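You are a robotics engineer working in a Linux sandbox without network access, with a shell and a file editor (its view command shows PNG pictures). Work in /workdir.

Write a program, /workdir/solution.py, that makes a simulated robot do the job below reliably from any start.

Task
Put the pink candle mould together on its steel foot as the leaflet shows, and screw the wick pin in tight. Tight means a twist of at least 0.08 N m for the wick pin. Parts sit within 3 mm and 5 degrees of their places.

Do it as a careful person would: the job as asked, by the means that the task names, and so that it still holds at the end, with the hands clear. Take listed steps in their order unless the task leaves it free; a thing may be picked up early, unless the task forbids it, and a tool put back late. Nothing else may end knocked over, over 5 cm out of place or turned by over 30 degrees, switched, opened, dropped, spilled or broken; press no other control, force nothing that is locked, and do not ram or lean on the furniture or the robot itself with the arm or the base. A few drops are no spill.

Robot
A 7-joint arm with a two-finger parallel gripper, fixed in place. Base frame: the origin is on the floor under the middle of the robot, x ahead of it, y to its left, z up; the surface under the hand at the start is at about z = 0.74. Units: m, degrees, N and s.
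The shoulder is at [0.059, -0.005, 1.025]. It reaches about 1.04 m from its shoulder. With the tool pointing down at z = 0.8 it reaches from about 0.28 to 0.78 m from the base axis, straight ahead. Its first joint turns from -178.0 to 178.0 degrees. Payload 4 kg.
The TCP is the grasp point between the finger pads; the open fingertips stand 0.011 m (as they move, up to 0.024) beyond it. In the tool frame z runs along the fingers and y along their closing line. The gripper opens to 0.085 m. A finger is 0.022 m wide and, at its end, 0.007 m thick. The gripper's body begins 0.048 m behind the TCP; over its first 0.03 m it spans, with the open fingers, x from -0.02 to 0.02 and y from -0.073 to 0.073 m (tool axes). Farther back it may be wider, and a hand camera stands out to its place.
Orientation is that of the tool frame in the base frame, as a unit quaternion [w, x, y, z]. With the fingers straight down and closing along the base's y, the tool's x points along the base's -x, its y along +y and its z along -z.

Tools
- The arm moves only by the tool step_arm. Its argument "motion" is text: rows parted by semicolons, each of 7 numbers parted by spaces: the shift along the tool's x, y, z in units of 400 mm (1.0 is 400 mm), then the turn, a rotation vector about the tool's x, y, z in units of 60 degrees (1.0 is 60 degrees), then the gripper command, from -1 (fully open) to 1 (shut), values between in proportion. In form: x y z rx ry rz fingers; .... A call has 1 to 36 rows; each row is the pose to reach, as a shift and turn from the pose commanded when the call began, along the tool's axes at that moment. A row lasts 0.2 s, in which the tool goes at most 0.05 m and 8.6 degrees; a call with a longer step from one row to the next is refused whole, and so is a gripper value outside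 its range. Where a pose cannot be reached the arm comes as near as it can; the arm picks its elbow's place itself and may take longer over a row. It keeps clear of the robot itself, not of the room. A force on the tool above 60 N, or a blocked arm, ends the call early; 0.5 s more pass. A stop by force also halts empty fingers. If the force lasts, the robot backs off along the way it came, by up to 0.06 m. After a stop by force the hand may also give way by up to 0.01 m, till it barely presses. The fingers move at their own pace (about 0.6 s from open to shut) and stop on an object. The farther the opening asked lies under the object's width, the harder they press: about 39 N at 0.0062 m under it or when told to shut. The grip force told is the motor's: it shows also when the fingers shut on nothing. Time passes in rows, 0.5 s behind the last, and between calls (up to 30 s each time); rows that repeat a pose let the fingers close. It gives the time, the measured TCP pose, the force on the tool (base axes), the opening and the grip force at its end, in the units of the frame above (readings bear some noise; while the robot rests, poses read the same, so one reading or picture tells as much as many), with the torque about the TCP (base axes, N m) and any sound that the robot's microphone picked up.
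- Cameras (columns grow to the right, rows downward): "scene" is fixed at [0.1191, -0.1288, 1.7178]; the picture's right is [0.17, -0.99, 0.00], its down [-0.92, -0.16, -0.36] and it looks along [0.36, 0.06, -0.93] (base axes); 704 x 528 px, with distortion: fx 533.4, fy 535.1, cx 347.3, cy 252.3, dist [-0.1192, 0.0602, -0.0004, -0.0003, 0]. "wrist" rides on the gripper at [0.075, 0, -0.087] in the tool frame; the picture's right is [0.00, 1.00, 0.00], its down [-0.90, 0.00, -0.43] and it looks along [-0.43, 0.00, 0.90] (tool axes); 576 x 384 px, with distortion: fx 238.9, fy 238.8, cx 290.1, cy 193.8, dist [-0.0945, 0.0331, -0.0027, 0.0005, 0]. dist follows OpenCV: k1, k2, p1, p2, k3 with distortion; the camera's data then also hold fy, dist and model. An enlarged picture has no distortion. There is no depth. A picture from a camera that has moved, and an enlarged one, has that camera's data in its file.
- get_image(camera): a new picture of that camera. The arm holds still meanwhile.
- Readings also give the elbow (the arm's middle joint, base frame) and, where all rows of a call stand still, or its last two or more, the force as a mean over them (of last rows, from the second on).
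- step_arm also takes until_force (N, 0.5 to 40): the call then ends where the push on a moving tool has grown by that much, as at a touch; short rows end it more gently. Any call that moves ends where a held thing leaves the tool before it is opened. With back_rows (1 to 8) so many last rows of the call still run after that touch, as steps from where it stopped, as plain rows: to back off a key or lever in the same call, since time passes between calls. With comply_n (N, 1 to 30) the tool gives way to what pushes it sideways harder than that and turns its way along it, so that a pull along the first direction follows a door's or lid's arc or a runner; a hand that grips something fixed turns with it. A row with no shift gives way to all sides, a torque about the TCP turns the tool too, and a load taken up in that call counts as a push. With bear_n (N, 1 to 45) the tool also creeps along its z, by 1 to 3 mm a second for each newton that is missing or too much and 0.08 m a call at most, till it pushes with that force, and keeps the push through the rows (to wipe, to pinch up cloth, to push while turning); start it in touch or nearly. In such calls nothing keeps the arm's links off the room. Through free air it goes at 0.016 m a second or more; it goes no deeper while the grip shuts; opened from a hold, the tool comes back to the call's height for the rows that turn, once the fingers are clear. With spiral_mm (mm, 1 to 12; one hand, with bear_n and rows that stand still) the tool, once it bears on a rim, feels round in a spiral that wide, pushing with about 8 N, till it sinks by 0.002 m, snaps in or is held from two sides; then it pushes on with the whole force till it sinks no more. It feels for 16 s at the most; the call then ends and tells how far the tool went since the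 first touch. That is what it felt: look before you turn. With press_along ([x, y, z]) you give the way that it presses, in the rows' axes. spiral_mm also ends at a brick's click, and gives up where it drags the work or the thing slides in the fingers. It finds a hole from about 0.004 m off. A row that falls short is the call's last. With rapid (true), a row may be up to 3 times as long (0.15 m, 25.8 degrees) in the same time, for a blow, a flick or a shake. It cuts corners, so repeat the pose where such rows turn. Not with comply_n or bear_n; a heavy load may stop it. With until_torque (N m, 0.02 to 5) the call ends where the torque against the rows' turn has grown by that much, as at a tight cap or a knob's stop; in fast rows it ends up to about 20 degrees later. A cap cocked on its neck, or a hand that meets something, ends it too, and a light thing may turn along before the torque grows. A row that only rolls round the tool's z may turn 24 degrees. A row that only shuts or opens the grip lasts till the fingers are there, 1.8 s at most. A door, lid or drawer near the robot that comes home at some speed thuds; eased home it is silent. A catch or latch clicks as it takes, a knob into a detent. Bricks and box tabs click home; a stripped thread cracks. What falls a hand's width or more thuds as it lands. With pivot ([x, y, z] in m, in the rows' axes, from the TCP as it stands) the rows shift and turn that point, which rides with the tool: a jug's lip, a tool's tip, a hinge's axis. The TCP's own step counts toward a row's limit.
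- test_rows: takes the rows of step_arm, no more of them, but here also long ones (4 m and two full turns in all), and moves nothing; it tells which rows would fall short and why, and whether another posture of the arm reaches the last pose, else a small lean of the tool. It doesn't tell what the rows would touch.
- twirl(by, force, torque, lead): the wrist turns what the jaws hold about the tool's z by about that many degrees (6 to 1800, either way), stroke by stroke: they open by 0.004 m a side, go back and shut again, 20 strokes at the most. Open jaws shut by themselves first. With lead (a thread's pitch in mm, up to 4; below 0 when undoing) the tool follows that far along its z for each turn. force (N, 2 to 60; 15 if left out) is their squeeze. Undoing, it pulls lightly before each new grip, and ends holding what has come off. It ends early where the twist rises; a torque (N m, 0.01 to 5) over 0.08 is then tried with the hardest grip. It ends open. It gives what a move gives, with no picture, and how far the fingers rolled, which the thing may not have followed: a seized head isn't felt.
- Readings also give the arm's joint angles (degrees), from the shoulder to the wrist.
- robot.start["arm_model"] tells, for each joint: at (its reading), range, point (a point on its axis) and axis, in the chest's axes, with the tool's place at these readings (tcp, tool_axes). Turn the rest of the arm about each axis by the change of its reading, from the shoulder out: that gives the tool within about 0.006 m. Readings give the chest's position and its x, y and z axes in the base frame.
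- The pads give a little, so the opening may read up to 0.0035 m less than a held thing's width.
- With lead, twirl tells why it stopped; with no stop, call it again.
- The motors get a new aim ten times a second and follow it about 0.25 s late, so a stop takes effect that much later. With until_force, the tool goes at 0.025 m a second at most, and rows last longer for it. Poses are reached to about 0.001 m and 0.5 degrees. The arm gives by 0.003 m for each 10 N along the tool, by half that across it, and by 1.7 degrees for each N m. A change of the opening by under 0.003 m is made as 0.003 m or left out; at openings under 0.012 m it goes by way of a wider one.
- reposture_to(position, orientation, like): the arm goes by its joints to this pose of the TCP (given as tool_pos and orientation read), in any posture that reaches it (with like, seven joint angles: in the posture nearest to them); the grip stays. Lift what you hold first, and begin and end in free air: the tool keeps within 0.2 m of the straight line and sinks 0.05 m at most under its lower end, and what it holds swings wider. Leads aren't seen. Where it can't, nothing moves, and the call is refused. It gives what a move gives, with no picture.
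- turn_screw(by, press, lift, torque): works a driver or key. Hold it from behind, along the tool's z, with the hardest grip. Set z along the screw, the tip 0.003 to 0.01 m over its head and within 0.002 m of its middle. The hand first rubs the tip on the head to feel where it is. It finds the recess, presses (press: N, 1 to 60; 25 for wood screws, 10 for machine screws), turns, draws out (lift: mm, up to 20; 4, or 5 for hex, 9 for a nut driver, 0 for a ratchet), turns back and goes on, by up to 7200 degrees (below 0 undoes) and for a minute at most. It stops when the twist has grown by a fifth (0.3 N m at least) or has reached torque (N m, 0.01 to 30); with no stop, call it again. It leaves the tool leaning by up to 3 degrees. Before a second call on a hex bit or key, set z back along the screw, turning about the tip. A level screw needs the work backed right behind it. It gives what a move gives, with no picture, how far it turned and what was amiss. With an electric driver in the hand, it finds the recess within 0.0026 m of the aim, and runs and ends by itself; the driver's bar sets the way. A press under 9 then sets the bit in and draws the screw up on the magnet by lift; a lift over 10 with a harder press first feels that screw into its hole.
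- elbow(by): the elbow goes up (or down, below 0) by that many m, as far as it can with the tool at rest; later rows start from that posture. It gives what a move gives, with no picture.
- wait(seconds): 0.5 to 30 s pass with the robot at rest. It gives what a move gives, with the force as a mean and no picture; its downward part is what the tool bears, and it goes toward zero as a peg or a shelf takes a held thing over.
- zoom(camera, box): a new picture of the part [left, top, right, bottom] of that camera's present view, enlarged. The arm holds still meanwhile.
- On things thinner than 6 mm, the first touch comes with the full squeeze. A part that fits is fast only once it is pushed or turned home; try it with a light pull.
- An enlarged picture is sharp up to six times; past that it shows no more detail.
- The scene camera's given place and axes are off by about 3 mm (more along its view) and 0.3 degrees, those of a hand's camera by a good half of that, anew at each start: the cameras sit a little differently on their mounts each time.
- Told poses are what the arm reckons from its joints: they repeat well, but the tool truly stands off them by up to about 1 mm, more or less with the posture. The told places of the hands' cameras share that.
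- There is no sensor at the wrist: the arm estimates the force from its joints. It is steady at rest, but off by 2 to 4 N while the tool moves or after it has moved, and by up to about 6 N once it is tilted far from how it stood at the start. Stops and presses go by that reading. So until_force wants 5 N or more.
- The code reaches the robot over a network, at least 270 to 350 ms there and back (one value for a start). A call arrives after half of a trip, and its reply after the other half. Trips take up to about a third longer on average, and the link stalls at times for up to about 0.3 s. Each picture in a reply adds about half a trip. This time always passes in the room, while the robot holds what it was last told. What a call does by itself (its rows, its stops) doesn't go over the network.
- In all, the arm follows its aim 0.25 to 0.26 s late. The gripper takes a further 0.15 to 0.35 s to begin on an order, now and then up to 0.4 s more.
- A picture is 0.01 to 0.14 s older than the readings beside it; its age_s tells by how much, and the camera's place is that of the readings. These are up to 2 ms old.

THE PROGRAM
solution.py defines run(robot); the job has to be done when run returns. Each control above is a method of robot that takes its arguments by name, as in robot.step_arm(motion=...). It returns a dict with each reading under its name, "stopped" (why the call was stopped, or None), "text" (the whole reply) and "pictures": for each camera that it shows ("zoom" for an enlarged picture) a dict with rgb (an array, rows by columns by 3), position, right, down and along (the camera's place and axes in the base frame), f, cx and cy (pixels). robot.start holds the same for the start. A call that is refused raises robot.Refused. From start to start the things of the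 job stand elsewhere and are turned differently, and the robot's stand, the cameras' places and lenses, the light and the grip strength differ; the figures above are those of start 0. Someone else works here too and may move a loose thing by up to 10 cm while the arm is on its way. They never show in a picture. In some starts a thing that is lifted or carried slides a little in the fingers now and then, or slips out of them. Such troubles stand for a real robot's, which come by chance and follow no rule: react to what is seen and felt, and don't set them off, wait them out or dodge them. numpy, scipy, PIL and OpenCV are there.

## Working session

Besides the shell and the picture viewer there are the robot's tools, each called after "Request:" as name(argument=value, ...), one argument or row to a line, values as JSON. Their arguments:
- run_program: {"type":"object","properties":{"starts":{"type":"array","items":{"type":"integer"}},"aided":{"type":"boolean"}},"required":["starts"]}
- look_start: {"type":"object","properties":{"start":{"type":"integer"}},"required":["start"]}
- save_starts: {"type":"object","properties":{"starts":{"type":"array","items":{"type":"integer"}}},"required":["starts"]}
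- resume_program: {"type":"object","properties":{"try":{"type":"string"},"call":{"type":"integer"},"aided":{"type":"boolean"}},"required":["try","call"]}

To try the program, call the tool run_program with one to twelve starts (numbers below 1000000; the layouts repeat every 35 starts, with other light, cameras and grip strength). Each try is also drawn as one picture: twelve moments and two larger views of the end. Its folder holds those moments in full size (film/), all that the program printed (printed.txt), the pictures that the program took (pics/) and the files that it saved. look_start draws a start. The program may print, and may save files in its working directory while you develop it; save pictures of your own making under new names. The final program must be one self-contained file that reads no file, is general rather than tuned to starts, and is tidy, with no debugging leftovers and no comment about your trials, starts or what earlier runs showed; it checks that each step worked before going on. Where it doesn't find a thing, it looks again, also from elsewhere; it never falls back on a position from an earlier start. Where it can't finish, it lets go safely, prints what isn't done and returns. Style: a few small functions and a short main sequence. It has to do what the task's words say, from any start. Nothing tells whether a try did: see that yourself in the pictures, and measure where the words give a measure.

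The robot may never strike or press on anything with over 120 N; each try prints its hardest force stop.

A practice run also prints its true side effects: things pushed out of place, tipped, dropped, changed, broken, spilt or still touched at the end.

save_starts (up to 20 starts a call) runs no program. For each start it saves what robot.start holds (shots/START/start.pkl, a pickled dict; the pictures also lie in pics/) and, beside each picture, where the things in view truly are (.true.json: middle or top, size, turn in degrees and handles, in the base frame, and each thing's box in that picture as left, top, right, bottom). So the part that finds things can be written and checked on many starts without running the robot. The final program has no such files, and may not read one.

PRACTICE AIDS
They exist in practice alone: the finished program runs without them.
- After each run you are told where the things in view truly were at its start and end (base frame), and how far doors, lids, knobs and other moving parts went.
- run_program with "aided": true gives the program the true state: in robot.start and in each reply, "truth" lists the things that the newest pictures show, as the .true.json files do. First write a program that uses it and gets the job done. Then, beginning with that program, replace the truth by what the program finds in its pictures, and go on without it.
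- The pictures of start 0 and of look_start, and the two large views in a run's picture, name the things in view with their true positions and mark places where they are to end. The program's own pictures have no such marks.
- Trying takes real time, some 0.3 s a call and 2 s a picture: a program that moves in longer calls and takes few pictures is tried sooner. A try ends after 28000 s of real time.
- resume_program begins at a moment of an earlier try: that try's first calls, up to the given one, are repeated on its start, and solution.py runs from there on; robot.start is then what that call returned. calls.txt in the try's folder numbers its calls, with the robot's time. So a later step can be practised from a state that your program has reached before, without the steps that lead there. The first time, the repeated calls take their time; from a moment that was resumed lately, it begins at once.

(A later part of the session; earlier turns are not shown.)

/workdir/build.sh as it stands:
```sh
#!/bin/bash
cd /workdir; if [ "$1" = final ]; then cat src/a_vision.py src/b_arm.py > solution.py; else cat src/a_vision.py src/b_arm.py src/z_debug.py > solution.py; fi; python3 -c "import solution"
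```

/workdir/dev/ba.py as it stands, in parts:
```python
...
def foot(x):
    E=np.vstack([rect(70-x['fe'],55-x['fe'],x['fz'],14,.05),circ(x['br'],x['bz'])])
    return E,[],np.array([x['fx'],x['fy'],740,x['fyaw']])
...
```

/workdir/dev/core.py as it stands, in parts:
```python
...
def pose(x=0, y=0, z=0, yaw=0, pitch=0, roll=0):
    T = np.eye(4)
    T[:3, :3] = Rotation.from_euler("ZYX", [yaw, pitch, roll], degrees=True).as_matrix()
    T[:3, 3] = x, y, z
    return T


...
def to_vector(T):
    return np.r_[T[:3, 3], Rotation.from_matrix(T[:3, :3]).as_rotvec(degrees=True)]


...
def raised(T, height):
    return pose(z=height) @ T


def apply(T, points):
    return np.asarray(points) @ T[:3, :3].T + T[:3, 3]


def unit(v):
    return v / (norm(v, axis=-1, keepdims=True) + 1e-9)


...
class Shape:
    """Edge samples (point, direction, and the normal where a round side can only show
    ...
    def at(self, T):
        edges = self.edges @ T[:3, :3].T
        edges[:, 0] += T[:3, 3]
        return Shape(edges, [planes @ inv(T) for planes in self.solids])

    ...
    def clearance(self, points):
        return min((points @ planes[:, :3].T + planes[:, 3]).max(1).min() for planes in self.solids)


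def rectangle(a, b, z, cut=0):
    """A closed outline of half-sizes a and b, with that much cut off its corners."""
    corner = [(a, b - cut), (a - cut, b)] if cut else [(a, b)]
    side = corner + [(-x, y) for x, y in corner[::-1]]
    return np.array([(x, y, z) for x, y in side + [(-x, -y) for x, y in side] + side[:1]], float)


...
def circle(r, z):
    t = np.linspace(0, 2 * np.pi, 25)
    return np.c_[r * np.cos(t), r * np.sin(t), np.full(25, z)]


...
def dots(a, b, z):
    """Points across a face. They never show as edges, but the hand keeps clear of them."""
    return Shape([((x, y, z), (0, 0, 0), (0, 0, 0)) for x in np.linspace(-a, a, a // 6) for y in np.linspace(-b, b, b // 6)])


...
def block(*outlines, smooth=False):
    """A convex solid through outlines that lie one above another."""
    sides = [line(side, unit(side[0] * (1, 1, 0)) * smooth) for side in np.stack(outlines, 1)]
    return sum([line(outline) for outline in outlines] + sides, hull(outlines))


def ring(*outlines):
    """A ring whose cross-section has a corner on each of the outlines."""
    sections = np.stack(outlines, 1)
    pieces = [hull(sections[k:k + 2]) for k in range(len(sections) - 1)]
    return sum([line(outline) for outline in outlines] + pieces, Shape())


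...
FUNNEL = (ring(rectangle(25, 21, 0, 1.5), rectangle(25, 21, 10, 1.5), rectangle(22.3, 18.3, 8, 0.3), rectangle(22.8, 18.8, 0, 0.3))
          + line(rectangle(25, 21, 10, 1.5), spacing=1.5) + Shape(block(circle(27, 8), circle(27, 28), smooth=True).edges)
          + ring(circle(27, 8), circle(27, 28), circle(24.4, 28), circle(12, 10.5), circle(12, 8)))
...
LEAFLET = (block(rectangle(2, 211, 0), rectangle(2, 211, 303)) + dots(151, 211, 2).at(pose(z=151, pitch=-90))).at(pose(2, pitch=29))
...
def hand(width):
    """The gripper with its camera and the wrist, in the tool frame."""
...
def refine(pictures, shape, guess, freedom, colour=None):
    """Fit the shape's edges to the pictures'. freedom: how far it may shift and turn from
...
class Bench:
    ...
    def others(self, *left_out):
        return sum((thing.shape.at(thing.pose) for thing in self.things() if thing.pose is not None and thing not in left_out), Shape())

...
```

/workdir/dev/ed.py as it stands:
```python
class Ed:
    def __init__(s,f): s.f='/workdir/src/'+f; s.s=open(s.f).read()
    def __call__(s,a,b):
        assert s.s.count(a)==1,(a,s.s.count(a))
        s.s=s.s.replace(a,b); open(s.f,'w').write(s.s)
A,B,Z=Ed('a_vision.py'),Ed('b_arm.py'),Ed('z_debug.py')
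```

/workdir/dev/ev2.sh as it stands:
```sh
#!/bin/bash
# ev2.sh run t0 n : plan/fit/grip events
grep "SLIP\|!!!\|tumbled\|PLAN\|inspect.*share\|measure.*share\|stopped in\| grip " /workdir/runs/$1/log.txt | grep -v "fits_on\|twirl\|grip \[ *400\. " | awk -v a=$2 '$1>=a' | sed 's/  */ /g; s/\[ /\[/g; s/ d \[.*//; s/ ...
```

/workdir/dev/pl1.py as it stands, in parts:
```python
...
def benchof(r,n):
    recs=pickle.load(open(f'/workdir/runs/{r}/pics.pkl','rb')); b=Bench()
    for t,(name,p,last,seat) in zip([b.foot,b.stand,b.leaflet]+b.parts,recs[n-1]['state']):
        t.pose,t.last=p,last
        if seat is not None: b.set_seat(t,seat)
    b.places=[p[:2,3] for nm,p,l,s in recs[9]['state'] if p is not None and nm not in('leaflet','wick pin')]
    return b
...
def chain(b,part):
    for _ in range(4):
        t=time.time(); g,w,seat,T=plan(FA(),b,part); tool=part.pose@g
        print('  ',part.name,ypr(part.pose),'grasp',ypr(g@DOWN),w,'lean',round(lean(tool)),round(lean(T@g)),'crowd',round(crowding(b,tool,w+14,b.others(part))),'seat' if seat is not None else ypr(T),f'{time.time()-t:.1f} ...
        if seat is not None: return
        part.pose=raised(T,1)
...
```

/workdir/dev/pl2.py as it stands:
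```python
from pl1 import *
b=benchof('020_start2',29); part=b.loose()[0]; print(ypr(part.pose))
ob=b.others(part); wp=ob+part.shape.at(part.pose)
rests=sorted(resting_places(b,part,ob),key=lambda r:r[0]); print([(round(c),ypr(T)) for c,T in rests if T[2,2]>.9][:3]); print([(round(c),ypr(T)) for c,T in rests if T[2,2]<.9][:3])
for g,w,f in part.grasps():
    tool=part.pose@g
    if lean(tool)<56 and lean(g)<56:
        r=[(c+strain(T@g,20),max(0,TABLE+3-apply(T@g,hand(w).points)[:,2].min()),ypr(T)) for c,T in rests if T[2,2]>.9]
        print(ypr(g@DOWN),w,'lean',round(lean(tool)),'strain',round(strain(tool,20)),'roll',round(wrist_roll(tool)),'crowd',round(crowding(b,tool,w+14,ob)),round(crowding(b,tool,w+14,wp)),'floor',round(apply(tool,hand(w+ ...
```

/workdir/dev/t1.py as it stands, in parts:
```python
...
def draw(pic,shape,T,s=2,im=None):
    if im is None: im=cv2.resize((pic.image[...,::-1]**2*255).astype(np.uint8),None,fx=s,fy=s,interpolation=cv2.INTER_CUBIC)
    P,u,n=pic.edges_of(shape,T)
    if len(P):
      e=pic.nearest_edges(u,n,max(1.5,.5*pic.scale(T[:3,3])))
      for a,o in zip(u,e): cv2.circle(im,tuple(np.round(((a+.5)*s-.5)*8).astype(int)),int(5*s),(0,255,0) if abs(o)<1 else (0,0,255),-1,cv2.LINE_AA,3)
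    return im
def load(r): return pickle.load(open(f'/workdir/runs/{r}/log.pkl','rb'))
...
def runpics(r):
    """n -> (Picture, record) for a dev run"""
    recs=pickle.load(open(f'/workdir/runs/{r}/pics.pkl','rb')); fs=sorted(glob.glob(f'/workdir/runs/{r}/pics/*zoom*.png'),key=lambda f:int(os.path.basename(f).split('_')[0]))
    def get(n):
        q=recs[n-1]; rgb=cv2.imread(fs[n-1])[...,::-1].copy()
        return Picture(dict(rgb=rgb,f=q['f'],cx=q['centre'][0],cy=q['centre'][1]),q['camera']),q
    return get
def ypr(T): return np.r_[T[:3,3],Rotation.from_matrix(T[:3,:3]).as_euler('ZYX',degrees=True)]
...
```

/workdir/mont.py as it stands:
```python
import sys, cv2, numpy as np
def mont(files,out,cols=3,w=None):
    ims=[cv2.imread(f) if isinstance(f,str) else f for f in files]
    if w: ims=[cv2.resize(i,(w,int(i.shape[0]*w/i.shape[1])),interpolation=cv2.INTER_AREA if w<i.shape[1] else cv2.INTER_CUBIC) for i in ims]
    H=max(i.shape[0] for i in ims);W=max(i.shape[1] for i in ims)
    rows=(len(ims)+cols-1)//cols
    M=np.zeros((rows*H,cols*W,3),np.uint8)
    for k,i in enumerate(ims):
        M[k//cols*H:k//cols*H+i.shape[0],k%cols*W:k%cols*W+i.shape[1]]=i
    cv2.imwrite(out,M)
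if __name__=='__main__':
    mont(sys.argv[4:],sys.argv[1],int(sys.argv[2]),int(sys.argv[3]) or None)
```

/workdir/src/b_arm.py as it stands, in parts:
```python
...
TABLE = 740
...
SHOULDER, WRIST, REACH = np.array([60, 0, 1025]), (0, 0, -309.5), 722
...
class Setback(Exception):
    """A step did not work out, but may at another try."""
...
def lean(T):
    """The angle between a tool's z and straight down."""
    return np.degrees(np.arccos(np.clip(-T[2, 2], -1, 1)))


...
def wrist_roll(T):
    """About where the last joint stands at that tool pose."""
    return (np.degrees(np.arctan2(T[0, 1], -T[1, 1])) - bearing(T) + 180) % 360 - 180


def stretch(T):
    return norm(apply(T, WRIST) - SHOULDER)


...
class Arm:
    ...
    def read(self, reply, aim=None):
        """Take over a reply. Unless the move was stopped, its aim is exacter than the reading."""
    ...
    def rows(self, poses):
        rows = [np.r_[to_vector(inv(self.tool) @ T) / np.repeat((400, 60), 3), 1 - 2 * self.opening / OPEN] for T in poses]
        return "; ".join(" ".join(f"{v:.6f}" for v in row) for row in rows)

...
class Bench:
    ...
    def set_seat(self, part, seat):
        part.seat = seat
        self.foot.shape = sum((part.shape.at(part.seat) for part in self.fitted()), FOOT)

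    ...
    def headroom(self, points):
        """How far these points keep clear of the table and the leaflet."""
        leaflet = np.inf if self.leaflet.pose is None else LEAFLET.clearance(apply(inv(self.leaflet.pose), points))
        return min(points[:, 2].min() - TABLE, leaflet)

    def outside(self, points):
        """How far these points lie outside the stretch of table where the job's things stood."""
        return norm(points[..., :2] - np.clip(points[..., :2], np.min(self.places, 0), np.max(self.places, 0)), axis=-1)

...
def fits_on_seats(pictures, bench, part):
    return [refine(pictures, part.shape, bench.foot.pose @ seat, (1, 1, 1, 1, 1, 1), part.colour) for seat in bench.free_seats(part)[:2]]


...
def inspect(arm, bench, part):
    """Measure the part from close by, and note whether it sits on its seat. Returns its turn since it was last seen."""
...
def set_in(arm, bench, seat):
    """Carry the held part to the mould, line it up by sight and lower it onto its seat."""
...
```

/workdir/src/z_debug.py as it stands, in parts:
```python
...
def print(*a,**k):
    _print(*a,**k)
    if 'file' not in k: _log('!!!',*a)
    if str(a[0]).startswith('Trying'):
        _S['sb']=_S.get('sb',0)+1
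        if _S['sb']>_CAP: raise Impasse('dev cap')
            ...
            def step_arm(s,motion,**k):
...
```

View /workdir/runs/021_start12/v002.jpg

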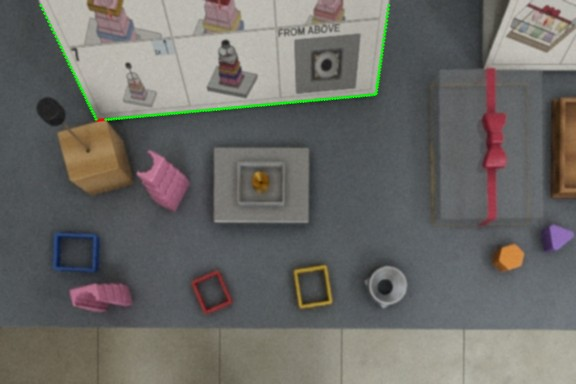

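```bash
cd /workdir && awk '/PLAN funnel/{c++} c==1' runs/021_start2/log.txt | sed 's/  */ /g; s/\[ /\[/g; s/ j \[[^]]*\]//; s/array//' | cut -c1-190 | head -24; echo; grep "places\|!!!\|SLIP" runs/021_start8/log.txt | cut -c1-250; grep -n "tumbled" runs/021_start8/log.txt | cut -c1-140 | head -8
```

```text
 259.3 PLAN funnel at [453.4 -296.1 740.2 126.7 0. 0. ] grasp [0. -0. 32.2 -135. 0. -0. ] 54 lean 0 0 seat 3.4s
 267.6 travel [453.3 -294.4 914.1 -7.9 0.4 0.4] ('OFF', ([-0.3, -1.7, 1.9, 0.5, -0.4, -0.4])) w 67.9 F [-0.2, 1.1, 1.0] 
 272.4 fit [453.4 -296.1 817.4 -8.3 -0. -0. ] w 67.9 F [-1.0, 1.7, 0.4] 
 272.4 locate v036 inspect 707 steel share 0.85 [453.3 -294.2 740.6 -53.4 0. -0.1] d [-0.9 -1.4 0.4 -0.1 -0. 89.9]
 274.5 pick [453.3 -294.2 817.2 -8.4 0. -0. ] w 67.9 F [0.6, 2.8, 0.9] 
 277.4 pick [453.3 -294.2 772.2 -8.4 0. -0. ] w 67.9 F [1.3, 3.0, 0.9] 
 279.5 grip [453.3 -294.2 772.2 -8.4 0. -0. ] w 52.2 F [1.1, 3.0, 1.1] 
 285.8 travel [608. -184.1 895.2 -44.8 0. -0. ] w 52.2 F [0.0, 1.6, -0.2] 
 285.8 locate v037 sight_foot 2826 share 0.59 [608.6 -184.2 740. 90.2 0. -0. ] d [-0.1 -0.5 -0. -0. 0. 0. ]
 285.8 locate v037 measure 707 steel share 0.41 [613.9 -190.4 888.6 -43.7 12. -180. ] d [9. -0.3 6.8 0.1 -12.2 -1. ]
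 285.8 refine v037 measure 707 share 0.37 [609.1 -185.9 857.1 69.7 -4.9 10.5] d [-0.2 -0.1 0.1 -0.5 -0. -3.1]
 285.8 refine v037 measure 707 share 0.38 [609.2 -186.2 857.3 73.7 -5.4 10.2] d [-0.4 -0.2 0.3 -0.4 0.2 -2.1]
 285.8 refine v037 measure 707 share 0.38 [609.2 -186.2 857.3 82.5 -6.5 9.3] d [-0.5 -0.1 0.3 -0.3 0.7 -2.3]
 285.8 refine v037 measure 707 share 0.43 [608.7 -185.4 856.5 88.8 -8. 7.9] d [0.2 0.3 -0.7 -0.9 0.2 1.1]
 289.2 set_in [601.9 -177.6 895.3 -43.8 -11.4 -0.5] w 52.2 F [-0.6, 1.1, 2.3] 
 290.4 set_in [601.9 -177.6 889.7 -43.8 -11.4 -0.5] w 52.2 F [0.3, -0.7, 0.3] 
 290.4 locate v038 sight_foot 2826 share 0.57 [608.5 -184.2 740. 90.2 0. -0. ] d [0. 0.1 0. -0. 0. -0. ]
 290.4 locate v038 measure 707 steel share 0.44 [602.1 -177.7 890.9 -45.8 -14.1 -179.7] d [-0. -0.1 -0.7 0.1 2.5 2. ]
 290.4 refine v038 measure 707 share 0.37 [610. -185.4 853.5 69.8 1.1 -2.7] d [-0.1 0.1 -0.1 -0. 0.6 -0.6]
 290.4 refine v038 measure 707 share 0.41 [609.9 -185.2 853.3 73.2 0.7 -2.4] d [0.1 0.2 -0.3 0.2 0.1 -0.3]
 290.4 refine v038 measure 707 share 0.45 [609.9 -185.3 853.3 85.9 1.5 -2. ] d [0.1 0.2 -0.3 0.4 0.3 0.5]
 290.4 refine v038 measure 707 share 0.48 [610.2 -185.4 853.7 96.3 1.9 -2.1] d [-0.1 -0. 0.1 0.1 0.3 -1.1]
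 293.4 set_in [602.7 -177.1 889. -49.8 -8.7 -0.7] w 52.2 F [-0.9, 1.6, 2.0] 
 295.3 set_in [603. -177.4 887.2 -49.8 -8.8 -0.6] ('OFF', ([2. , 0.1, -10. , 0.1, 0.1, 0. ])) w 52.5 F [0.9, 1.7, 1.6] stopped in row 5: the force on the tool changed by as much as was asked

 347.6 SLIP at [660.3 -42.  944.   -0.7   0.    0.5] travel set_in w 36.7 INJECTED: left the tool []
 347.6 !!! Trying again: the wick pin slipped out of the fingers.
 354.8    places wick pin [ 659. -133.  909.] [ 659. -133.  954.] [755. -57. 766.] [ 745. -105.  766.] [497. -27. 766.] [661. 143. 882.]
 497.6    places wick pin [ 659. -133.  909.] [ 659. -133.  954.] [787. -27. 766.] [ 601. -183.  766.] [497. -33. 766.] [661. 143. 882.] [ 805. -161.  766.] [463. -19. 766.]
 689.1    places wick pin [ 659. -133.  909.] [ 659. -133.  954.] [787. -51. 766.] [ 749. -169.  766.] [497. -23. 766.] [661. 143. 882.] [465.  -7. 766.] [ 805. -193.  766.]
 883.9    places wick pin [645. -55. 766.] [601. -93. 766.] [ 659. -133.  909.] [ 659. -133.  954.] [661. 143. 882.] [ 795. -179.  766.] [715. 143. 766.] [1015. -183.  766.]
1061.0 !!! Stopped: the wick pin is not to be seen. Not done: fitting the wick pin, tightening the wick pin.
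228: 364.5    locate_tumbled v045 find 1043 black share 0.18 [ 654.9 -105.6  944.5    3.1   -7.2    0.2] d [-12.8  -8.9  -0.3 -87.6 -35.8 11
232: 390.5    locate_tumbled v048 find 1043 black share 0.23 [ 637.  -126.6  955.9 -144.6   27.9   -2.3] d [ -16.3  -22.4    6.3   49.4    3
236: 415.8    locate_tumbled v051 find 1043 black share 0.31 [ 713.2 -121.7  724.1   82.4   10.8 -176.7] d [ -3.3  -5.3  31.4   1.5  -5.2 -1
240: 437.3    locate_tumbled v054 find 1043 black share 0.24 [714.1 -71.6 744.2  75.6  87.4 -15.3] d [-40.4   3.8  22.6   3.2 -84.5   1.6]
244: 459.6    locate_tumbled v057 find 1043 black share 0.49 [495.1 -28.1 749.6 -35.3  82.2  -9.2] d [  1.7  -6.6  -2.6   6.2 -13.6  -1.3]
248: 482.5    locate_tumbled v060 find 1043 black share 0.25 [713.6 151.5 834.4 105.8  55.1  -0.9] d [ 15.8  17.3 -34.3  51.5   1.3 -37.2]
254: 507.4    locate_tumbled v064 find 1043 black share 0.18 [ 656.9 -107.2  932.4    1.   -10.5    0.1] d [  6.1   2.4   2.5   5.7 -23.  -8
258: 529.8    locate_tumbled v067 find 1043 black share 0.22 [ 656.2 -106.2  949.    -1.1  -10.1    1. ] d [ -9.1   3.2   3.1  -3.1 -28.1  4
```

```bash
cd /workdir && python3 -c "
import cv2,numpy as np
a=[cv2.imread(f'runs/021_start2/v{n:03d}.jpg') for n in (36,37,38)]+[cv2.imread(f'runs/021_start8/v{n:03d}.jpg') for n in (57,58,59)]
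a=[cv2.resize(x,(480,int(480*x.shape[0]/x.shape[1]))) for x in a]; h=max(x.shape[0] for x in a)
a=[np.pad(x,((0,h-x.shape[0]),(0,0),(0,0))) for x in a]
cv2.imwrite('/tmp/m.png',np.vstack([np.hstack(a[:3]),np.hstack(a[3:])]))"; grep "tumbled" runs/021_start8/log.txt | awk '$8>0.38' | cut -c1-130
```

```text
 459.6    locate_tumbled v057 find 1043 black share 0.49 [495.1 -28.1 749.6 -35.3  82.2  -9.2] d [  1.7  -6.6  -2.6   6.2 -13.6  -
 596.1    locate_tumbled v076 find 1043 black share 0.53 [495.6 -26.5 748.  -16.4  81.4   9.5] d [  3.5  -4.9  -2.3   6.7 -20.6   
 671.5    locate_tumbled v085 find 1043 black share 0.55 [495.8 -26.4 749.3 -25.7  80.1   0.1] d [  2.   -4.7  -1.6   8.8 -17.8  -
 769.7    locate_tumbled v098 find 1043 black share 0.40 [ 714.6 -196.4  728.4   72.9   89.4  163. ] d [ 41.5   5.2  20.4 132.8  -
 793.2    locate_tumbled v101 find 1043 black share 0.54 [495.6 -26.3 747.6 -38.4  81.5 -12.4] d [  3.7  -5.5  -2.5   9.1 -14.1  -
 841.3    locate_tumbled v107 find 1043 black share 0.58 [494.4 -27.  754.5 -36.1  76.5  -9.3] d [ -3.   -6.   -3.9   9.  -21.1  -
```

View /tmp/m.png

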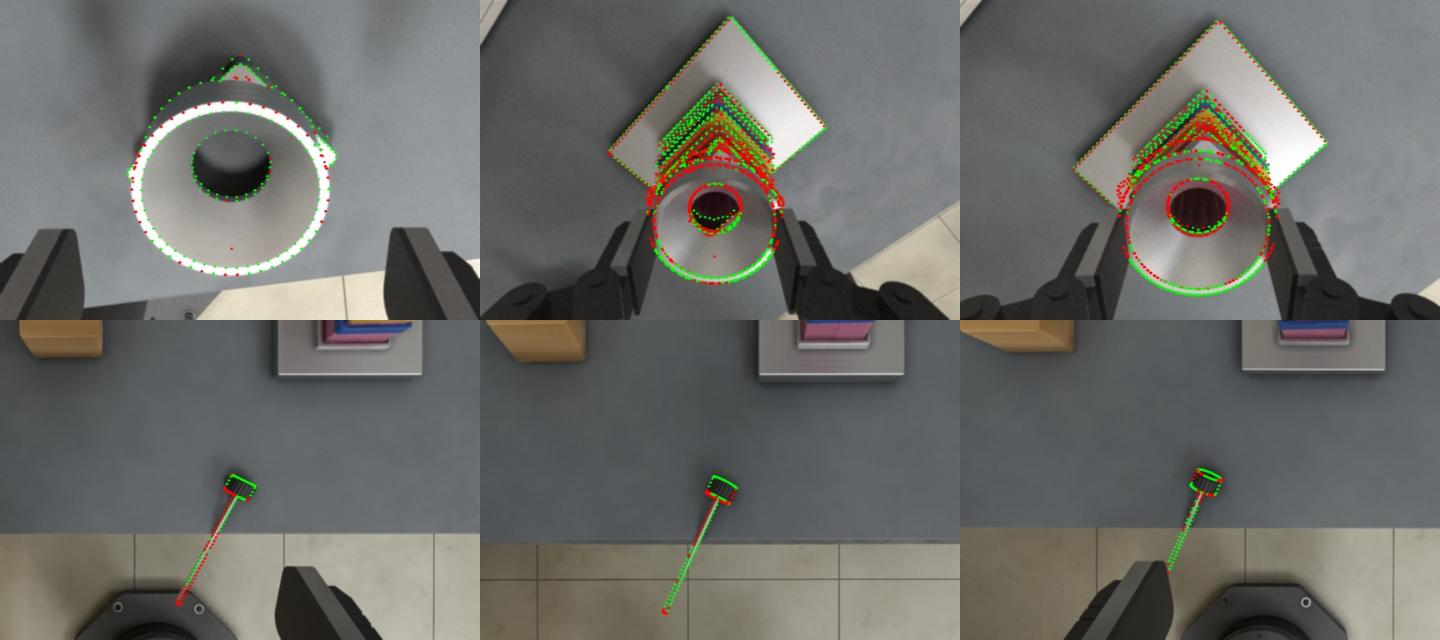

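```bash
cd /workdir && cat dev/t1.py; cat src/a_vision.py src/b_arm.py > dev/core.py; cat dev/pl1.py | head -40
```

```text
import sys,pickle,time; sys.path[:0]=['/workdir','/workdir/src']
from a_vision import *
from mont import mont
np.set_printoptions(precision=2,suppress=True,linewidth=160)
def camof(p,d=(0,0,0,0,0,0)):
    C=pose(*np.array(p['position'])*1000); C[:3,:3]=Rotation.from_matrix(np.array([p['right'],p['down'],p['along']]).T).as_matrix(); return C@from_vector(np.array(d,float))
def draw(pic,shape,T,s=2,im=None):
    if im is None: im=cv2.resize((pic.image[...,::-1]**2*255).astype(np.uint8),None,fx=s,fy=s,interpolation=cv2.INTER_CUBIC)
    P,u,n=pic.edges_of(shape,T)
    if len(P):
      e=pic.nearest_edges(u,n,max(1.5,.5*pic.scale(T[:3,3])))
      for a,o in zip(u,e): cv2.circle(im,tuple(np.round(((a+.5)*s-.5)*8).astype(int)),int(5*s),(0,255,0) if abs(o)<1 else (0,0,255),-1,cv2.LINE_AA,3)
    return im
def load(r): return pickle.load(open(f'/workdir/runs/{r}/log.pkl','rb'))
def yawof(T): return np.degrees(np.arctan2(T[1,0],T[0,0]))
MOUNT=pose(75,0,-87.7)@pose(pitch=-25.5)@pose(yaw=90)
import glob,json,os
def runpics(r):
    """n -> (Picture, record) for a dev run"""
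    recs=pickle.load(open(f'/workdir/runs/{r}/pics.pkl','rb')); fs=sorted(glob.glob(f'/workdir/runs/{r}/pics/*zoom*.png'),key=lambda f:int(os.path.basename(f).split('_')[0]))
    def get(n):
        q=recs[n-1]; rgb=cv2.imread(fs[n-1])[...,::-1].copy()
        return Picture(dict(rgb=rgb,f=q['f'],cx=q['centre'][0],cy=q['centre'][1]),q['camera']),q
    return get
def ypr(T): return np.r_[T[:3,3],Rotation.from_matrix(T[:3,:3]).as_euler('ZYX',degrees=True)]
def drops(name):
    for s in (0,2,6,10,12,14,15,16):
        d=pickle.load(open(f'/workdir/runs/015_start{s}/drops.pkl','rb')); g=runpics(f'015_start{s}')
        for t in d['things']:
            if name in t['name']: yield s,t,g,d
import t1,sys,pickle,warnings; warnings.simplefilter('ignore'); from t1 import ypr,time,np
from core import *
np.set_printoptions(precision=0,suppress=True)
def benchof(r,n):
    recs=pickle.load(open(f'/workdir/runs/{r}/pics.pkl','rb')); b=Bench()
    for t,(name,p,last,seat) in zip([b.foot,b.stand,b.leaflet]+b.parts,recs[n-1]['state']):
        t.pose,t.last=p,last
        if seat is not None: b.set_seat(t,seat)
    b.places=[p[:2,3] for nm,p,l,s in recs[9]['state'] if p is not None and nm not in('leaflet','wick pin')]
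    return b
class FA:
    def can_follow(s,*g): return True
def chain(b,part):
    for _ in range(4):
        t=time.time(); g,w,seat,T=plan(FA(),b,part); tool=part.pose@g
        print('  ',part.name,ypr(part.pose),'grasp',ypr(g@DOWN),w,'lean',round(lean(tool)),round(lean(T@g)),'crowd',round(crowding(b,tool,w+14,b.others(part))),'seat' if seat is not None else ypr(T),f'{time.time()-t:.1f}s')
        if seat is not None: return
        part.pose=raised(T,1)
if __name__=='__main__':
    for r,n,T in (('019_start0',55,pose(666.06,-250.43,740.9,85.12,84.6)),('019_start2',64,pose(507.15,-213.21,740,42.28,78.87)),('019_start13',63,pose(753.91,64.8,740,114.01,58.63))):
        b=benchof(r,n); b.pin.pose=T; print(r); chain(b,b.pin)
    recs=pickle.load(open('/workdir/runs/019_start7/pics.pkl','rb'))
    n=max(q['n'] for q in recs if any(s[0]=='mould half' and s[1] is not None and abs(s[1][2,2])<.5 for s in q['state']))
    b=benchof('019_start7',n); print('start7'); chain(b,b.loose()[0])
    b=benchof('019_start2',10)
    for p in b.parts: chain(b,p)
```

```bash
cd /workdir/dev && cat > fn1.py <<'E'
import t1; from t1 import ypr,time,np,runpics,draw,cv2
from core import *
from pl1 import benchof
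np.set_printoptions(precision=1,suppress=True)
g=runpics('021_start2'); ims=[]
for n in (37,38):
    pic,q=g(n); b=benchof('021_start2',n)
    fingers=Shape(solids=hand(round(q['width'])).at(q['tool']).solids[:7])
    pic.blockers=b.others()+fingers
    nominal=q['tool']@inv(g(37)[1]['grasp'])
    print(n,'nominal',ypr(nominal))
    fits=[]
    for dx in (-4,0,4):
      for dz in (-6,-3,0,3):
        for p in (-10,0,10):
          for yaw in (-20,-10,0,10,20):
            tool=q['tool']@pose(dx,0,dz)@pose(z=12)@pose(pitch=p)@pose(z=-12)
            T=tool@inv(g(37)[1]['grasp'])@pose(yaw=yaw)
            fits.append(refine([pic],FUNNEL,T,(3,3,3,5,5,5)))
    fits.sort(key=lambda f:-f[1])
    for T,s in fits[:4]: print(round(s,2),ypr(T),to_vector(inv(q['tool'])@T@g(37)[1]['grasp']))
    ims.append(draw(pic,FUNNEL,fits[0][0])[200:,200:-200])
h=min(i.shape[0] for i in ims); cv2.imwrite('/tmp/m.png',np.hstack([i[:h] for i in ims]))
E
python3 fn1.py
```

```text
37 nominal [ 607.3 -184.3  863.1   90.3    0.3   -0. ]
0.7 [ 607.4 -184.3  852.8   90.4    0.4   -0. ] [-0.  -0.2 10.3 -0.1  0.1 -0.1]
0.63 [ 607.5 -184.4  853.   100.1    0.5   -0. ] [ 0.  -0.2 10.1 -0.1  0.2 -9.8]
0.62 [ 607.5 -184.4  853.    80.4    0.5   -0.1] [ 0.1 -0.2 10.1 -0.1  0.2  9.9]
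0.59 [ 607.5 -184.4  853.    68.1    0.4   -0.3] [ 0.  -0.2 10.2 -0.1  0.2 22.2]
38 nominal [ 606.7 -182.5  858.6   90.7    8.3   -8. ]
0.49 [ 608.1 -183.7  852.2   91.2    7.5   -6.7] [ 1.4 -0.2  6.7 -0.2 -1.5 -0.4]
0.46 [ 608.4 -183.9  852.9   91.     7.6   -6.9] [ 1.7 -0.3  6.1 -0.2 -1.3 -0.2]
0.44 [ 610.5 -185.5  852.5   85.9    9.8  -10.5] [ 2.  -0.7  7.  -0.3  2.8  4.4]
0.39 [ 608.1 -183.6  851.9   99.5    8.3   -5.6] [ 1.3 -0.3  7.  -0.  -1.6 -8.6]
```

View /tmp/m.png

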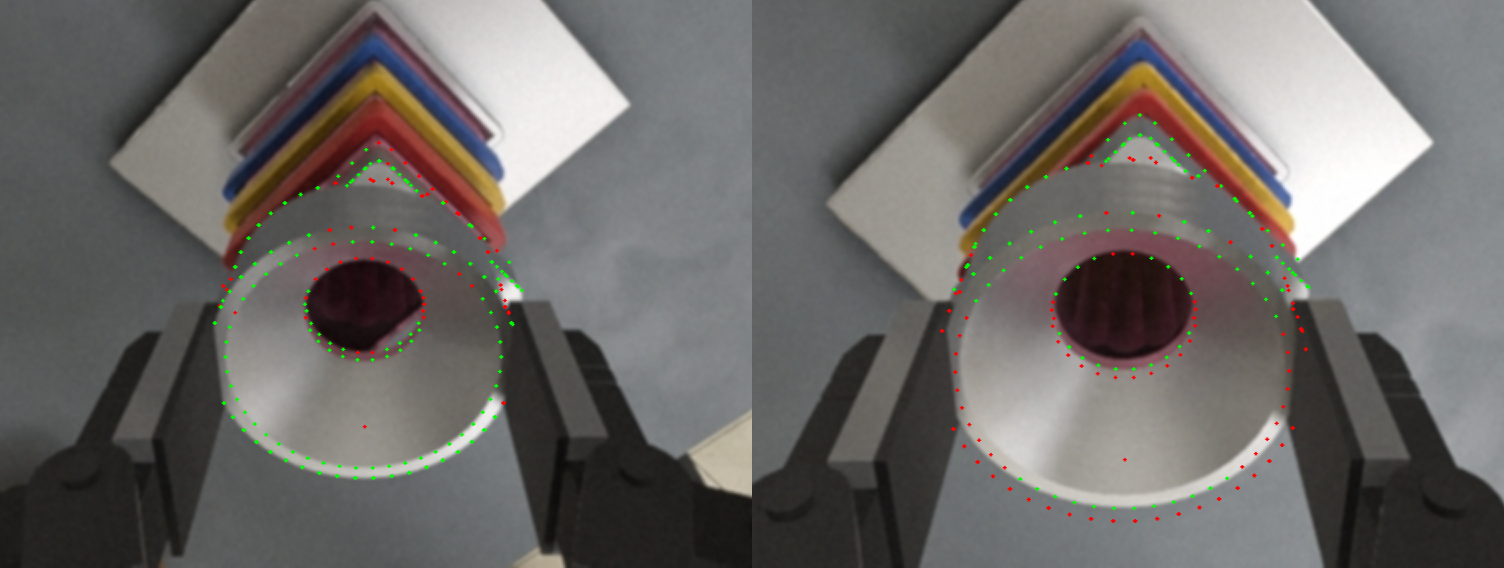

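```bash
cd /workdir/dev && cat > /tmp/e.py <<'E'
from ed import *
# falling short
B('''        """Go straight from goal to goal, step mm a row. False if that was stopped, as by a force of guard N."""''',
  '''        """Go straight from goal to goal, step mm a row. False if that fell short or was stopped, as by a force of guard N."""''')
B('''            if not self.read(self.robot.step_arm(motion=self.rows(leg), **({"until_force": guard} if guard else {})), leg[-1]):
                return False
''','''            reply = self.robot.step_arm(motion=self.rows(leg), **({"until_force": guard} if guard else {}))
            self.read(reply, leg[-1])
            if reply["stopped"] or norm(to_vector(inv(leg[-1]) @ self.tool)) > 12:
                return False
''')
B('''            raise Setback(f"the {part.name} slipped out of the fingers")
        return not reply["stopped"]
''','''            raise Setback(f"the {part.name} slipped out of the fingers")
''')
# wrist bend
B('''def within_reach(T):''','''def wrist_bend(T):
    """The angle between the forearm and the tool, with the elbow up."""
    x, y, z = apply(T, WRIST) - SHOULDER
    slope = np.arctan2(z, np.hypot(x, y)) - np.arccos(np.clip((stretch(T) ** 2 + FOREARM ** 2 - UPPER_ARM ** 2) / (2 * stretch(T) * FOREARM), -1, 1))
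    return np.degrees(np.arccos(np.r_[np.cos(slope) * unit(np.array([x, y])), np.sin(slope)] @ T[:3, 2]))


def within_reach(T):''')
B('''SHOULDER, WRIST, REACH = np.array([60, 0, 1025]), (0, 0, -309.5), 722
''','''SHOULDER, WRIST = np.array([60, 0, 1025]), (0, 0, -309.5)
UPPER_ARM, FOREARM, REACH = 421, 314, 722
''')
B('''    beyond = max(stretch(T), stretch(raised(T, rise))) - REACH
    return lean(T) + lean(T) ** 2 / 60 + 0.04 * abs(wrist_roll(T)) + 2 * max(0, abs(wrist_roll(T)) - 150) + 10 * max(0, beyond)''',
'''    excess = max(0, *[max(stretch(U) - REACH, wrist_bend(U) - 108, (280 - stretch(U)) / 10) for U in (T, raised(T, rise))])
    return lean(T) + lean(T) ** 2 / 60 + 0.04 * abs(wrist_roll(T)) + 2 * max(0, abs(wrist_roll(T)) - 150) + 10 * excess''')
B('''part.pose @ grasp, T @ grasp):''','''part.pose @ grasp, raised(T @ grasp, part.entry * (seat is not None)), T @ grasp):''')
# plate
A('''FOOT = (block(rectangle(70, 55, 0), rectangle(70, 55, 15), rectangle(69, 54, 16)) + dots(69, 54, 16)
        + ring(rectangle(34, 30, 16), rectangle(34, 30, 23.8), rectangle(31.5, 27.5, 24),
               rectangle(29.5, 25.5, 22), rectangle(29.5, 25.5, 16))
        + block(circle(12, 16), circle(11.8, 34), smooth=True))''','''PLATE = block(rectangle(70, 55, 0), rectangle(70, 55, 15), rectangle(69, 54, 16)) + dots(69, 54, 16)
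FOOT = (PLATE + block(circle(12, 16), circle(11.8, 34), smooth=True)
        + ring(rectangle(34, 30, 16), rectangle(34, 30, 23.8), rectangle(31.5, 27.5, 24), rectangle(29.5, 25.5, 22), rectangle(29.5, 25.5, 16)))''')
B('''        """How far these points keep clear of the table and the leaflet."""
        leaflet = np.inf if self.leaflet.pose is None else LEAFLET.clearance(apply(inv(self.leaflet.pose), points))
        return min(points[:, 2].min() - TABLE, leaflet)''','''        """How far these points keep clear of the table, the foot's plate and the leaflet."""
        broad = (self.foot.pose, PLATE), (self.leaflet.pose, LEAFLET)
        return min(points[:, 2].min() - TABLE, *[shape.clearance(apply(inv(T), points)) for T, shape in broad if T is not None])''')
B('''100 * sum(norm(to_vector(inv(earlier) @ tool)) < 25 for earlier in part.tried))''','''150 * sum(np.exp(-(norm(to_vector(inv(earlier) @ tool)) / 40) ** 2) for earlier in part.tried))''')
# unknown surroundings
B('''        """A map of how high things stand within 12 mm of each place."""
        heights, points = np.full((600, 600), TABLE + least, np.float32), self.others().points
''','''        """A map of how high things stand within 12 mm of each place. Other people's things may stand outside the job's stretch."""
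        foreign = self.outside(4.0 * np.dstack(np.mgrid[-300:300, -300:300])) > 65
        heights, points = np.float32(TABLE + np.maximum(least, 60 * foreign)), self.others().points
''')
B('''        if room > 12 and ways:
            yield cost + min(''','''        if room > 12 and ways:
            yield cost + 2 * bench.outside(apply(T, part.shape.points)).max() + min(''')
# slides
B('''    guesses = [arm.tool @ pose(z=12) @ pose(pitch=pitch) @ pose(z=-12) for pitch in np.arange(-12, 13, 1.5)]''',
  '''    guesses = [arm.tool @ pose(z=12 + slid, pitch=pitch) @ pose(z=-12) for slid in (5, 0, 10) for pitch in np.arange(-12, 13, 1.5)]''')
# plausibility
B('''        fits += [(found, share * (bench.headroom(apply(found, part.shape.points)) > -9))] + fits_on_seats(pictures, bench, part)''',
'''        core = apply(found, part.shape.points[norm(part.shape.points - part.centre, axis=1) < 45])
        fits += [(found, share * (bench.headroom(core) > -9))] + fits_on_seats(pictures, bench, part)''')
B('''    set_in(arm, bench, seat)
    inspect(arm, bench, part)
''','''    set_in(arm, bench, seat)
    if part is bench.pin:               # it is inspected from straight above, before it is screwed in
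        return bench.set_seat(part, seat)
    inspect(arm, bench, part)
''')
Z("_FAULT=1; _CAP=7","_FAULT=0; _CAP=14")
E
python3 /tmp/e.py 2>&1 || PYTHONPATH=. python3 /tmp/e.py; cd ..; grep -n "self.read\|arm.read" src/b_arm.py; ./build.sh; cat src/a_vision.py src/b_arm.py > dev/core.py; cd dev; python3 pl1.py; cat > /tmp/p.py <<'E'
from pl1 import *
for r,n,T in (('021_start6',52,pose(591.3,114.4,741.9,-143.3,85.5)),('021_start8',57,pose(385,28,718,-26,77))):
    b=benchof(r,n); b.pin.pose=T; print(r); chain(b,b.pin)
recs=pickle.load(open('/workdir/runs/021_start10/pics.pkl','rb'))
n=min(q['n'] for q in recs if q['state'][-1][1] is not None and q['state'][-1][1][2,2]<.5)
b=benchof('021_start10',n); print('10'); chain(b,b.pin)
E
PYTHONPATH=. python3 /tmp/p.py
```

```text
Traceback (most recent call last):
  File "/tmp/e.py", line 1, in <module>
    from ed import *
ModuleNotFoundError: No module named 'ed'
76:        self.read(robot.start)
100:            self.read(reply, leg[-1])
114:            self.read(self.robot.reposture_to(position=self.reply["tool_pos"], orientation=self.reply["orientation"], like=HOME_JOINTS))
688:        arm.read(reply)
019_start0
   wick pin [ 666. -250.  741.   85.   85.    0.] grasp [-18.   7. 144. 160.  55.   0.] 25 lean 35 55 crowd 200 seat 8.0s
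019_start2
   wick pin [ 507. -213.  740.   42.   79.    0.] grasp [-15.  -0. 146. 180.  40.  -0.] 25 lean 39 40 crowd 7 seat 8.7s
019_start13
   wick pin [754.  65. 740. 114.  59.  -0.] grasp [-12.  -0. 147. 180.  30.  -0.] 25 lean 29 30 crowd 0 seat 7.6s
start7
   mould half [ 748. -200.  741.  137.  -90.  -47.] grasp [31.  0. 18.  0. 90.  0.] 50 lean 0 0 crowd 0 [ 733. -216.  739.   -0.  -90.    0.] 2.1s
   mould half [ 733. -216.  740.   -0.  -90.    0.] grasp [27.  0. 29.  0. 50. -0.] 50 lean 40 50 crowd 0 [ 615.   37.  739. -120.    0.    0.] 2.0s
   mould half [ 615.   37.  740. -120.    0.    0.] grasp [12.  0. 95.  0.  0. -0.] 35 lean 0 0 crowd 0 seat 2.6s
   mould half [ 612. -358.  740. -168.   -0.    0.] grasp [12.  0. 95.  0.  0. -0.] 35 lean 0 0 crowd 0 seat 2.7s
   mould half [670.  20. 740. -86.  -0.  -0.] grasp [12.  0. 95.  0.  0. -0.] 35 lean 0 0 crowd 0 seat 2.6s
   blue band [479. -50. 740.  75.  -0.  -0.] grasp [  0.  -0.  21. -90.   0.  -0.] 62 lean 0 0 crowd 0 seat 3.4s
   yellow band [ 685. -325.  740.  134.    0.    0.] grasp [ -0.  -0.  24. 180.   0.  -0.] 49.0 lean 0 0 crowd 0 seat 3.7s
   red band [ 476. -175.  740.   47.    0.   -0.] grasp [  0.  -0.  23. -90.   0.  -0.] 52 lean 0 0 crowd 0 seat 3.6sTraceback (most recent call last):
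  File "/workdir/dev/pl1.py", line 26, in <module>
    for p in b.parts: chain(b,p)
                      ~~~~~^^^^^
  File "/workdir/dev/pl1.py", line 15, in chain
    t=time.time(); g,w,seat,T=plan(FA(),b,part); tool=part.pose@g
                              ~~~~^^^^^^^^^^^^^
  File "/workdir/dev/core.py", line 962, in plan
    rests, with_part = list(resting_places(bench, part, obstacles)), obstacles + part.shape.at(part.pose)
                       ~~~~^^^^^^^^^^^^^^^^^^^^^^^^^^^^^^^^^^^^^^^^
  File "/workdir/dev/core.py", line 934, in resting_places
    for (cost, lie), spot, yaw in itertools.product(lies, bench.free_spots(part), range(0, 360, 30)):
                                  ~~~~~~~~~~~~~~~~~^^^^^^^^^^^^^^^^^^^^^^^^^^^^^^^^^^^^^^^^^^^^^^^^^
  File "/workdir/dev/core.py", line 704, in free_spots
    - 0.1 * norm(grid - part.pose[:2, 3], axis=1) - 0.2 * abs(norm(grid, axis=1) - 580))
                        ~~~~~~~~~^^^^^^^
TypeError: 'NoneType' object is not subscriptable
Traceback (most recent call last):
  File "/tmp/p.py", line 1, in <module>
    from pl1 import *
  File "/workdir/dev/pl1.py", line 1, in <module>
    import t1,sys,pickle,warnings; warnings.simplefilter('ignore'); from t1 import ypr,time,np
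    ^^^^^^^^^^^^^^^^^^^^^^^^^^^^^
  File "/workdir/dev/t1.py", line 2, in <module>
    from a_vision import *
  File "/workdir/src/a_vision.py", line 11, in <module>
    import cv2
ModuleNotFoundError: No module named 'cv2'
```

```bash
cd /workdir/dev; cp /tmp/p.py pl2.py; python3 pl2.py; grep -c "" ../solution.py
```

```text
021_start6
   wick pin [ 591.  114.  742. -143.   86.    0.] grasp [-18.  -0. 145. 180.  50.  -0.] 25 lean 36 50 crowd 0 seat 7.7s
021_start8
   wick pin [385.  28. 718. -26.  77.  -0.] grasp [-15.  -0. 146. 180.  40.  -0.] 25 lean 37 40 crowd 0 seat 7.1s
10
   wick pin [ 640.   98.  763.  108.   85. -180.] grasp [-16.   6. 130. -20.  80. 180.] 25 lean 21 22 crowd 661 [ 618. -196.  758.  180.   90.    0.] 8.8s
   wick pin [ 618. -196.  759.  180.   90.    0.] grasp [-18.  -0. 145. 180.  50.  -0.] 25 lean 40 50 crowd 0 seat 7.8s
1231
```

```bash
cd /workdir/dev; ./ev2.sh 021_start10 330 60 | grep -v "tumbled\|grip" | head -24; cat > pl2.py <<'E'
from pl1 import *
recs=pickle.load(open('/workdir/runs/021_start10/pics.pkl','rb'))
ns=[q['n'] for q in recs if q['state'][-1][1] is not None and q['state'][-1][1][2,2]<.5]
print(ns)
for n in ns[1:4]:
    b=benchof('021_start10',n); print(n,ypr(b.foot.pose),ypr(b.stand.pose)); chain(b,b.pin)
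E
python3 pl2.py
```

```text
 333 PLAN red band at [475 9 740 79 0 0 ] grasp [0 0 23 -90 0 0 ] 52 lean 0 0 seat 3.9s
 347 locate v039 inspect 264 red share 0.84 [477 9 740 79 0 0 ]
 359 locate v040 measure 264 red share 0.78 [607 -36 886 0 0 -179]
 362 locate v041 measure 264 red share 0.81 [607 -36 874 0 0 179]
 371 locate v042 inspect 264 red share 0.66 [607 -36 827 89 0 0]
 379 PLAN funnel at [486 -189 740 21 0 0 ] grasp [0 0 32 -90 0 0 ] 54 lean 0 0 seat 3.4s
 392 locate v044 inspect 707 steel share 0.74 [488 -188 740 21 0 0 ]
 407 locate v045 measure 707 steel share 0.82 [608 -37 897 0 1 -179]
 407 refine v045 measure 707 share 0.77 [608 -37 865 71 0 1 ]
 407 refine v045 measure 707 share 0.78 [608 -37 865 77 0 1 ]
 407 refine v045 measure 707 share 0.82 [608 -37 865 89 0 1 ]
 411 locate v046 measure 707 steel share 0.84 [607 -36 883 0 -1 179]
 411 refine v046 measure 707 share 0.73 [608 -36 851 72 0 0 ]
 411 refine v046 measure 707 share 0.78 [608 -36 851 76 0 0]
 411 refine v046 measure 707 share 0.84 [608 -36 851 89 0 0 ]
 420 locate v047 inspect 707 steel share 0.84 [607 -36 841 89 0 0]
 429 PLAN wick pin at [619 169 749 32 0 0 ] grasp [0 0 145 -20 0 0] 25 lean 0 0 seat 6.2s
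 443 locate v049 inspect share 0.65 [622 170 748 32 0 1 ]
 454 SLIP at [613 45 983 11 0 0] travel set_in w 36 INJECTED: left the tool []
 454 !!! the wick pin slipped out of the fingers.
 473  v051 find share 0.54 [680 -28 756 69 86 141]
 489 PLAN wick pin at [639 97 763 108 85 -180 ] grasp [-16 0 79 0 70 180 ] 4 lean 15 20 ('table' ([608 -231 753 150  90  0 ])) 6.3s
 507 locate v054 inspect share 0.52 [641 98 765 108 85 -180 ]
 512 pick [664 24 782 108 14 0] ('OFF' ([1  0 -9 0 0 0])) w 17  the force on the tool changed by as much as was asked; the commanded pose no
[54, 74, 94, 108, 116, 121]
74 [607. -36. 740.  90.   0.   0.] [619. 169. 740.  32.   0.  -0.]
   wick pin [639.  98. 763. 108.  85. 180.] grasp [-16.   6. 130. -20.  80. 180.] 25 lean 20 22 crowd 662 [ 618. -196.  758.  180.   90.    0.] 9.3s
   wick pin [ 618. -196.  759.  180.   90.    0.] grasp [-18.  -0. 145. 180.  50.  -0.] 25 lean 40 50 crowd 0 seat 8.0s
94 [607. -36. 740.  90.   0.   0.] [619. 169. 740.  32.   0.  -0.]
   wick pin [639.  97. 763. 108.  85. 180.] grasp [-16.   6. 130. -20.  80. 180.] 25 lean 21 22 crowd 661 [ 618. -196.  758.  180.   90.    0.] 9.2s
   wick pin [ 618. -196.  759.  180.   90.    0.] grasp [-18.  -0. 145. 180.  50.  -0.] 25 lean 40 50 crowd 0 seat 8.0s
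108 [607. -36. 740.  90.   0.   0.] [619. 169. 740.  32.   0.  -0.]
   wick pin [639.  98. 763. 108.  85. 180.] grasp [-16.   6. 130. -20.  80. 180.] 25 lean 21 22 crowd 661 [ 618. -196.  758.  180.   90.    0.] 8.9s
   wick pin [ 618. -196.  759.  180.   90.    0.] grasp [-18.  -0. 145. 180.  50.  -0.] 25 lean 40 50 crowd 0 seat 8.0s
```

```bash
cd /workdir/dev; cat > e.py <<'E'
from ed import *
B("((133, 25), (104, 4), (85, 4))","((133, 25), (104, 4), (78, 4), (42, 4))")
E
python3 e.py; cd ..; ./build.sh; cat src/a_vision.py src/b_arm.py > dev/core.py; cd dev; sed -i 's/ns\[1:4\]/ns[1:2]/' pl2.py; python3 pl2.py
```

```text
[54, 74, 94, 108, 116, 121]
74 [607. -36. 740.  90.   0.   0.] [619. 169. 740.  32.   0.  -0.]
   wick pin [639.  98. 763. 108.  85. 180.] grasp [ -17.    0.   42. -180.   90.    0.] 4 lean 5 0 crowd 0 [ 618. -196.  752.  180.   90.    0.] 10.6s
   wick pin [ 618. -196.  753.  180.   90.    0.] grasp [-18.  -0. 145. 180.  50.  -0.] 25 lean 40 50 crowd 0 seat 9.3s
```

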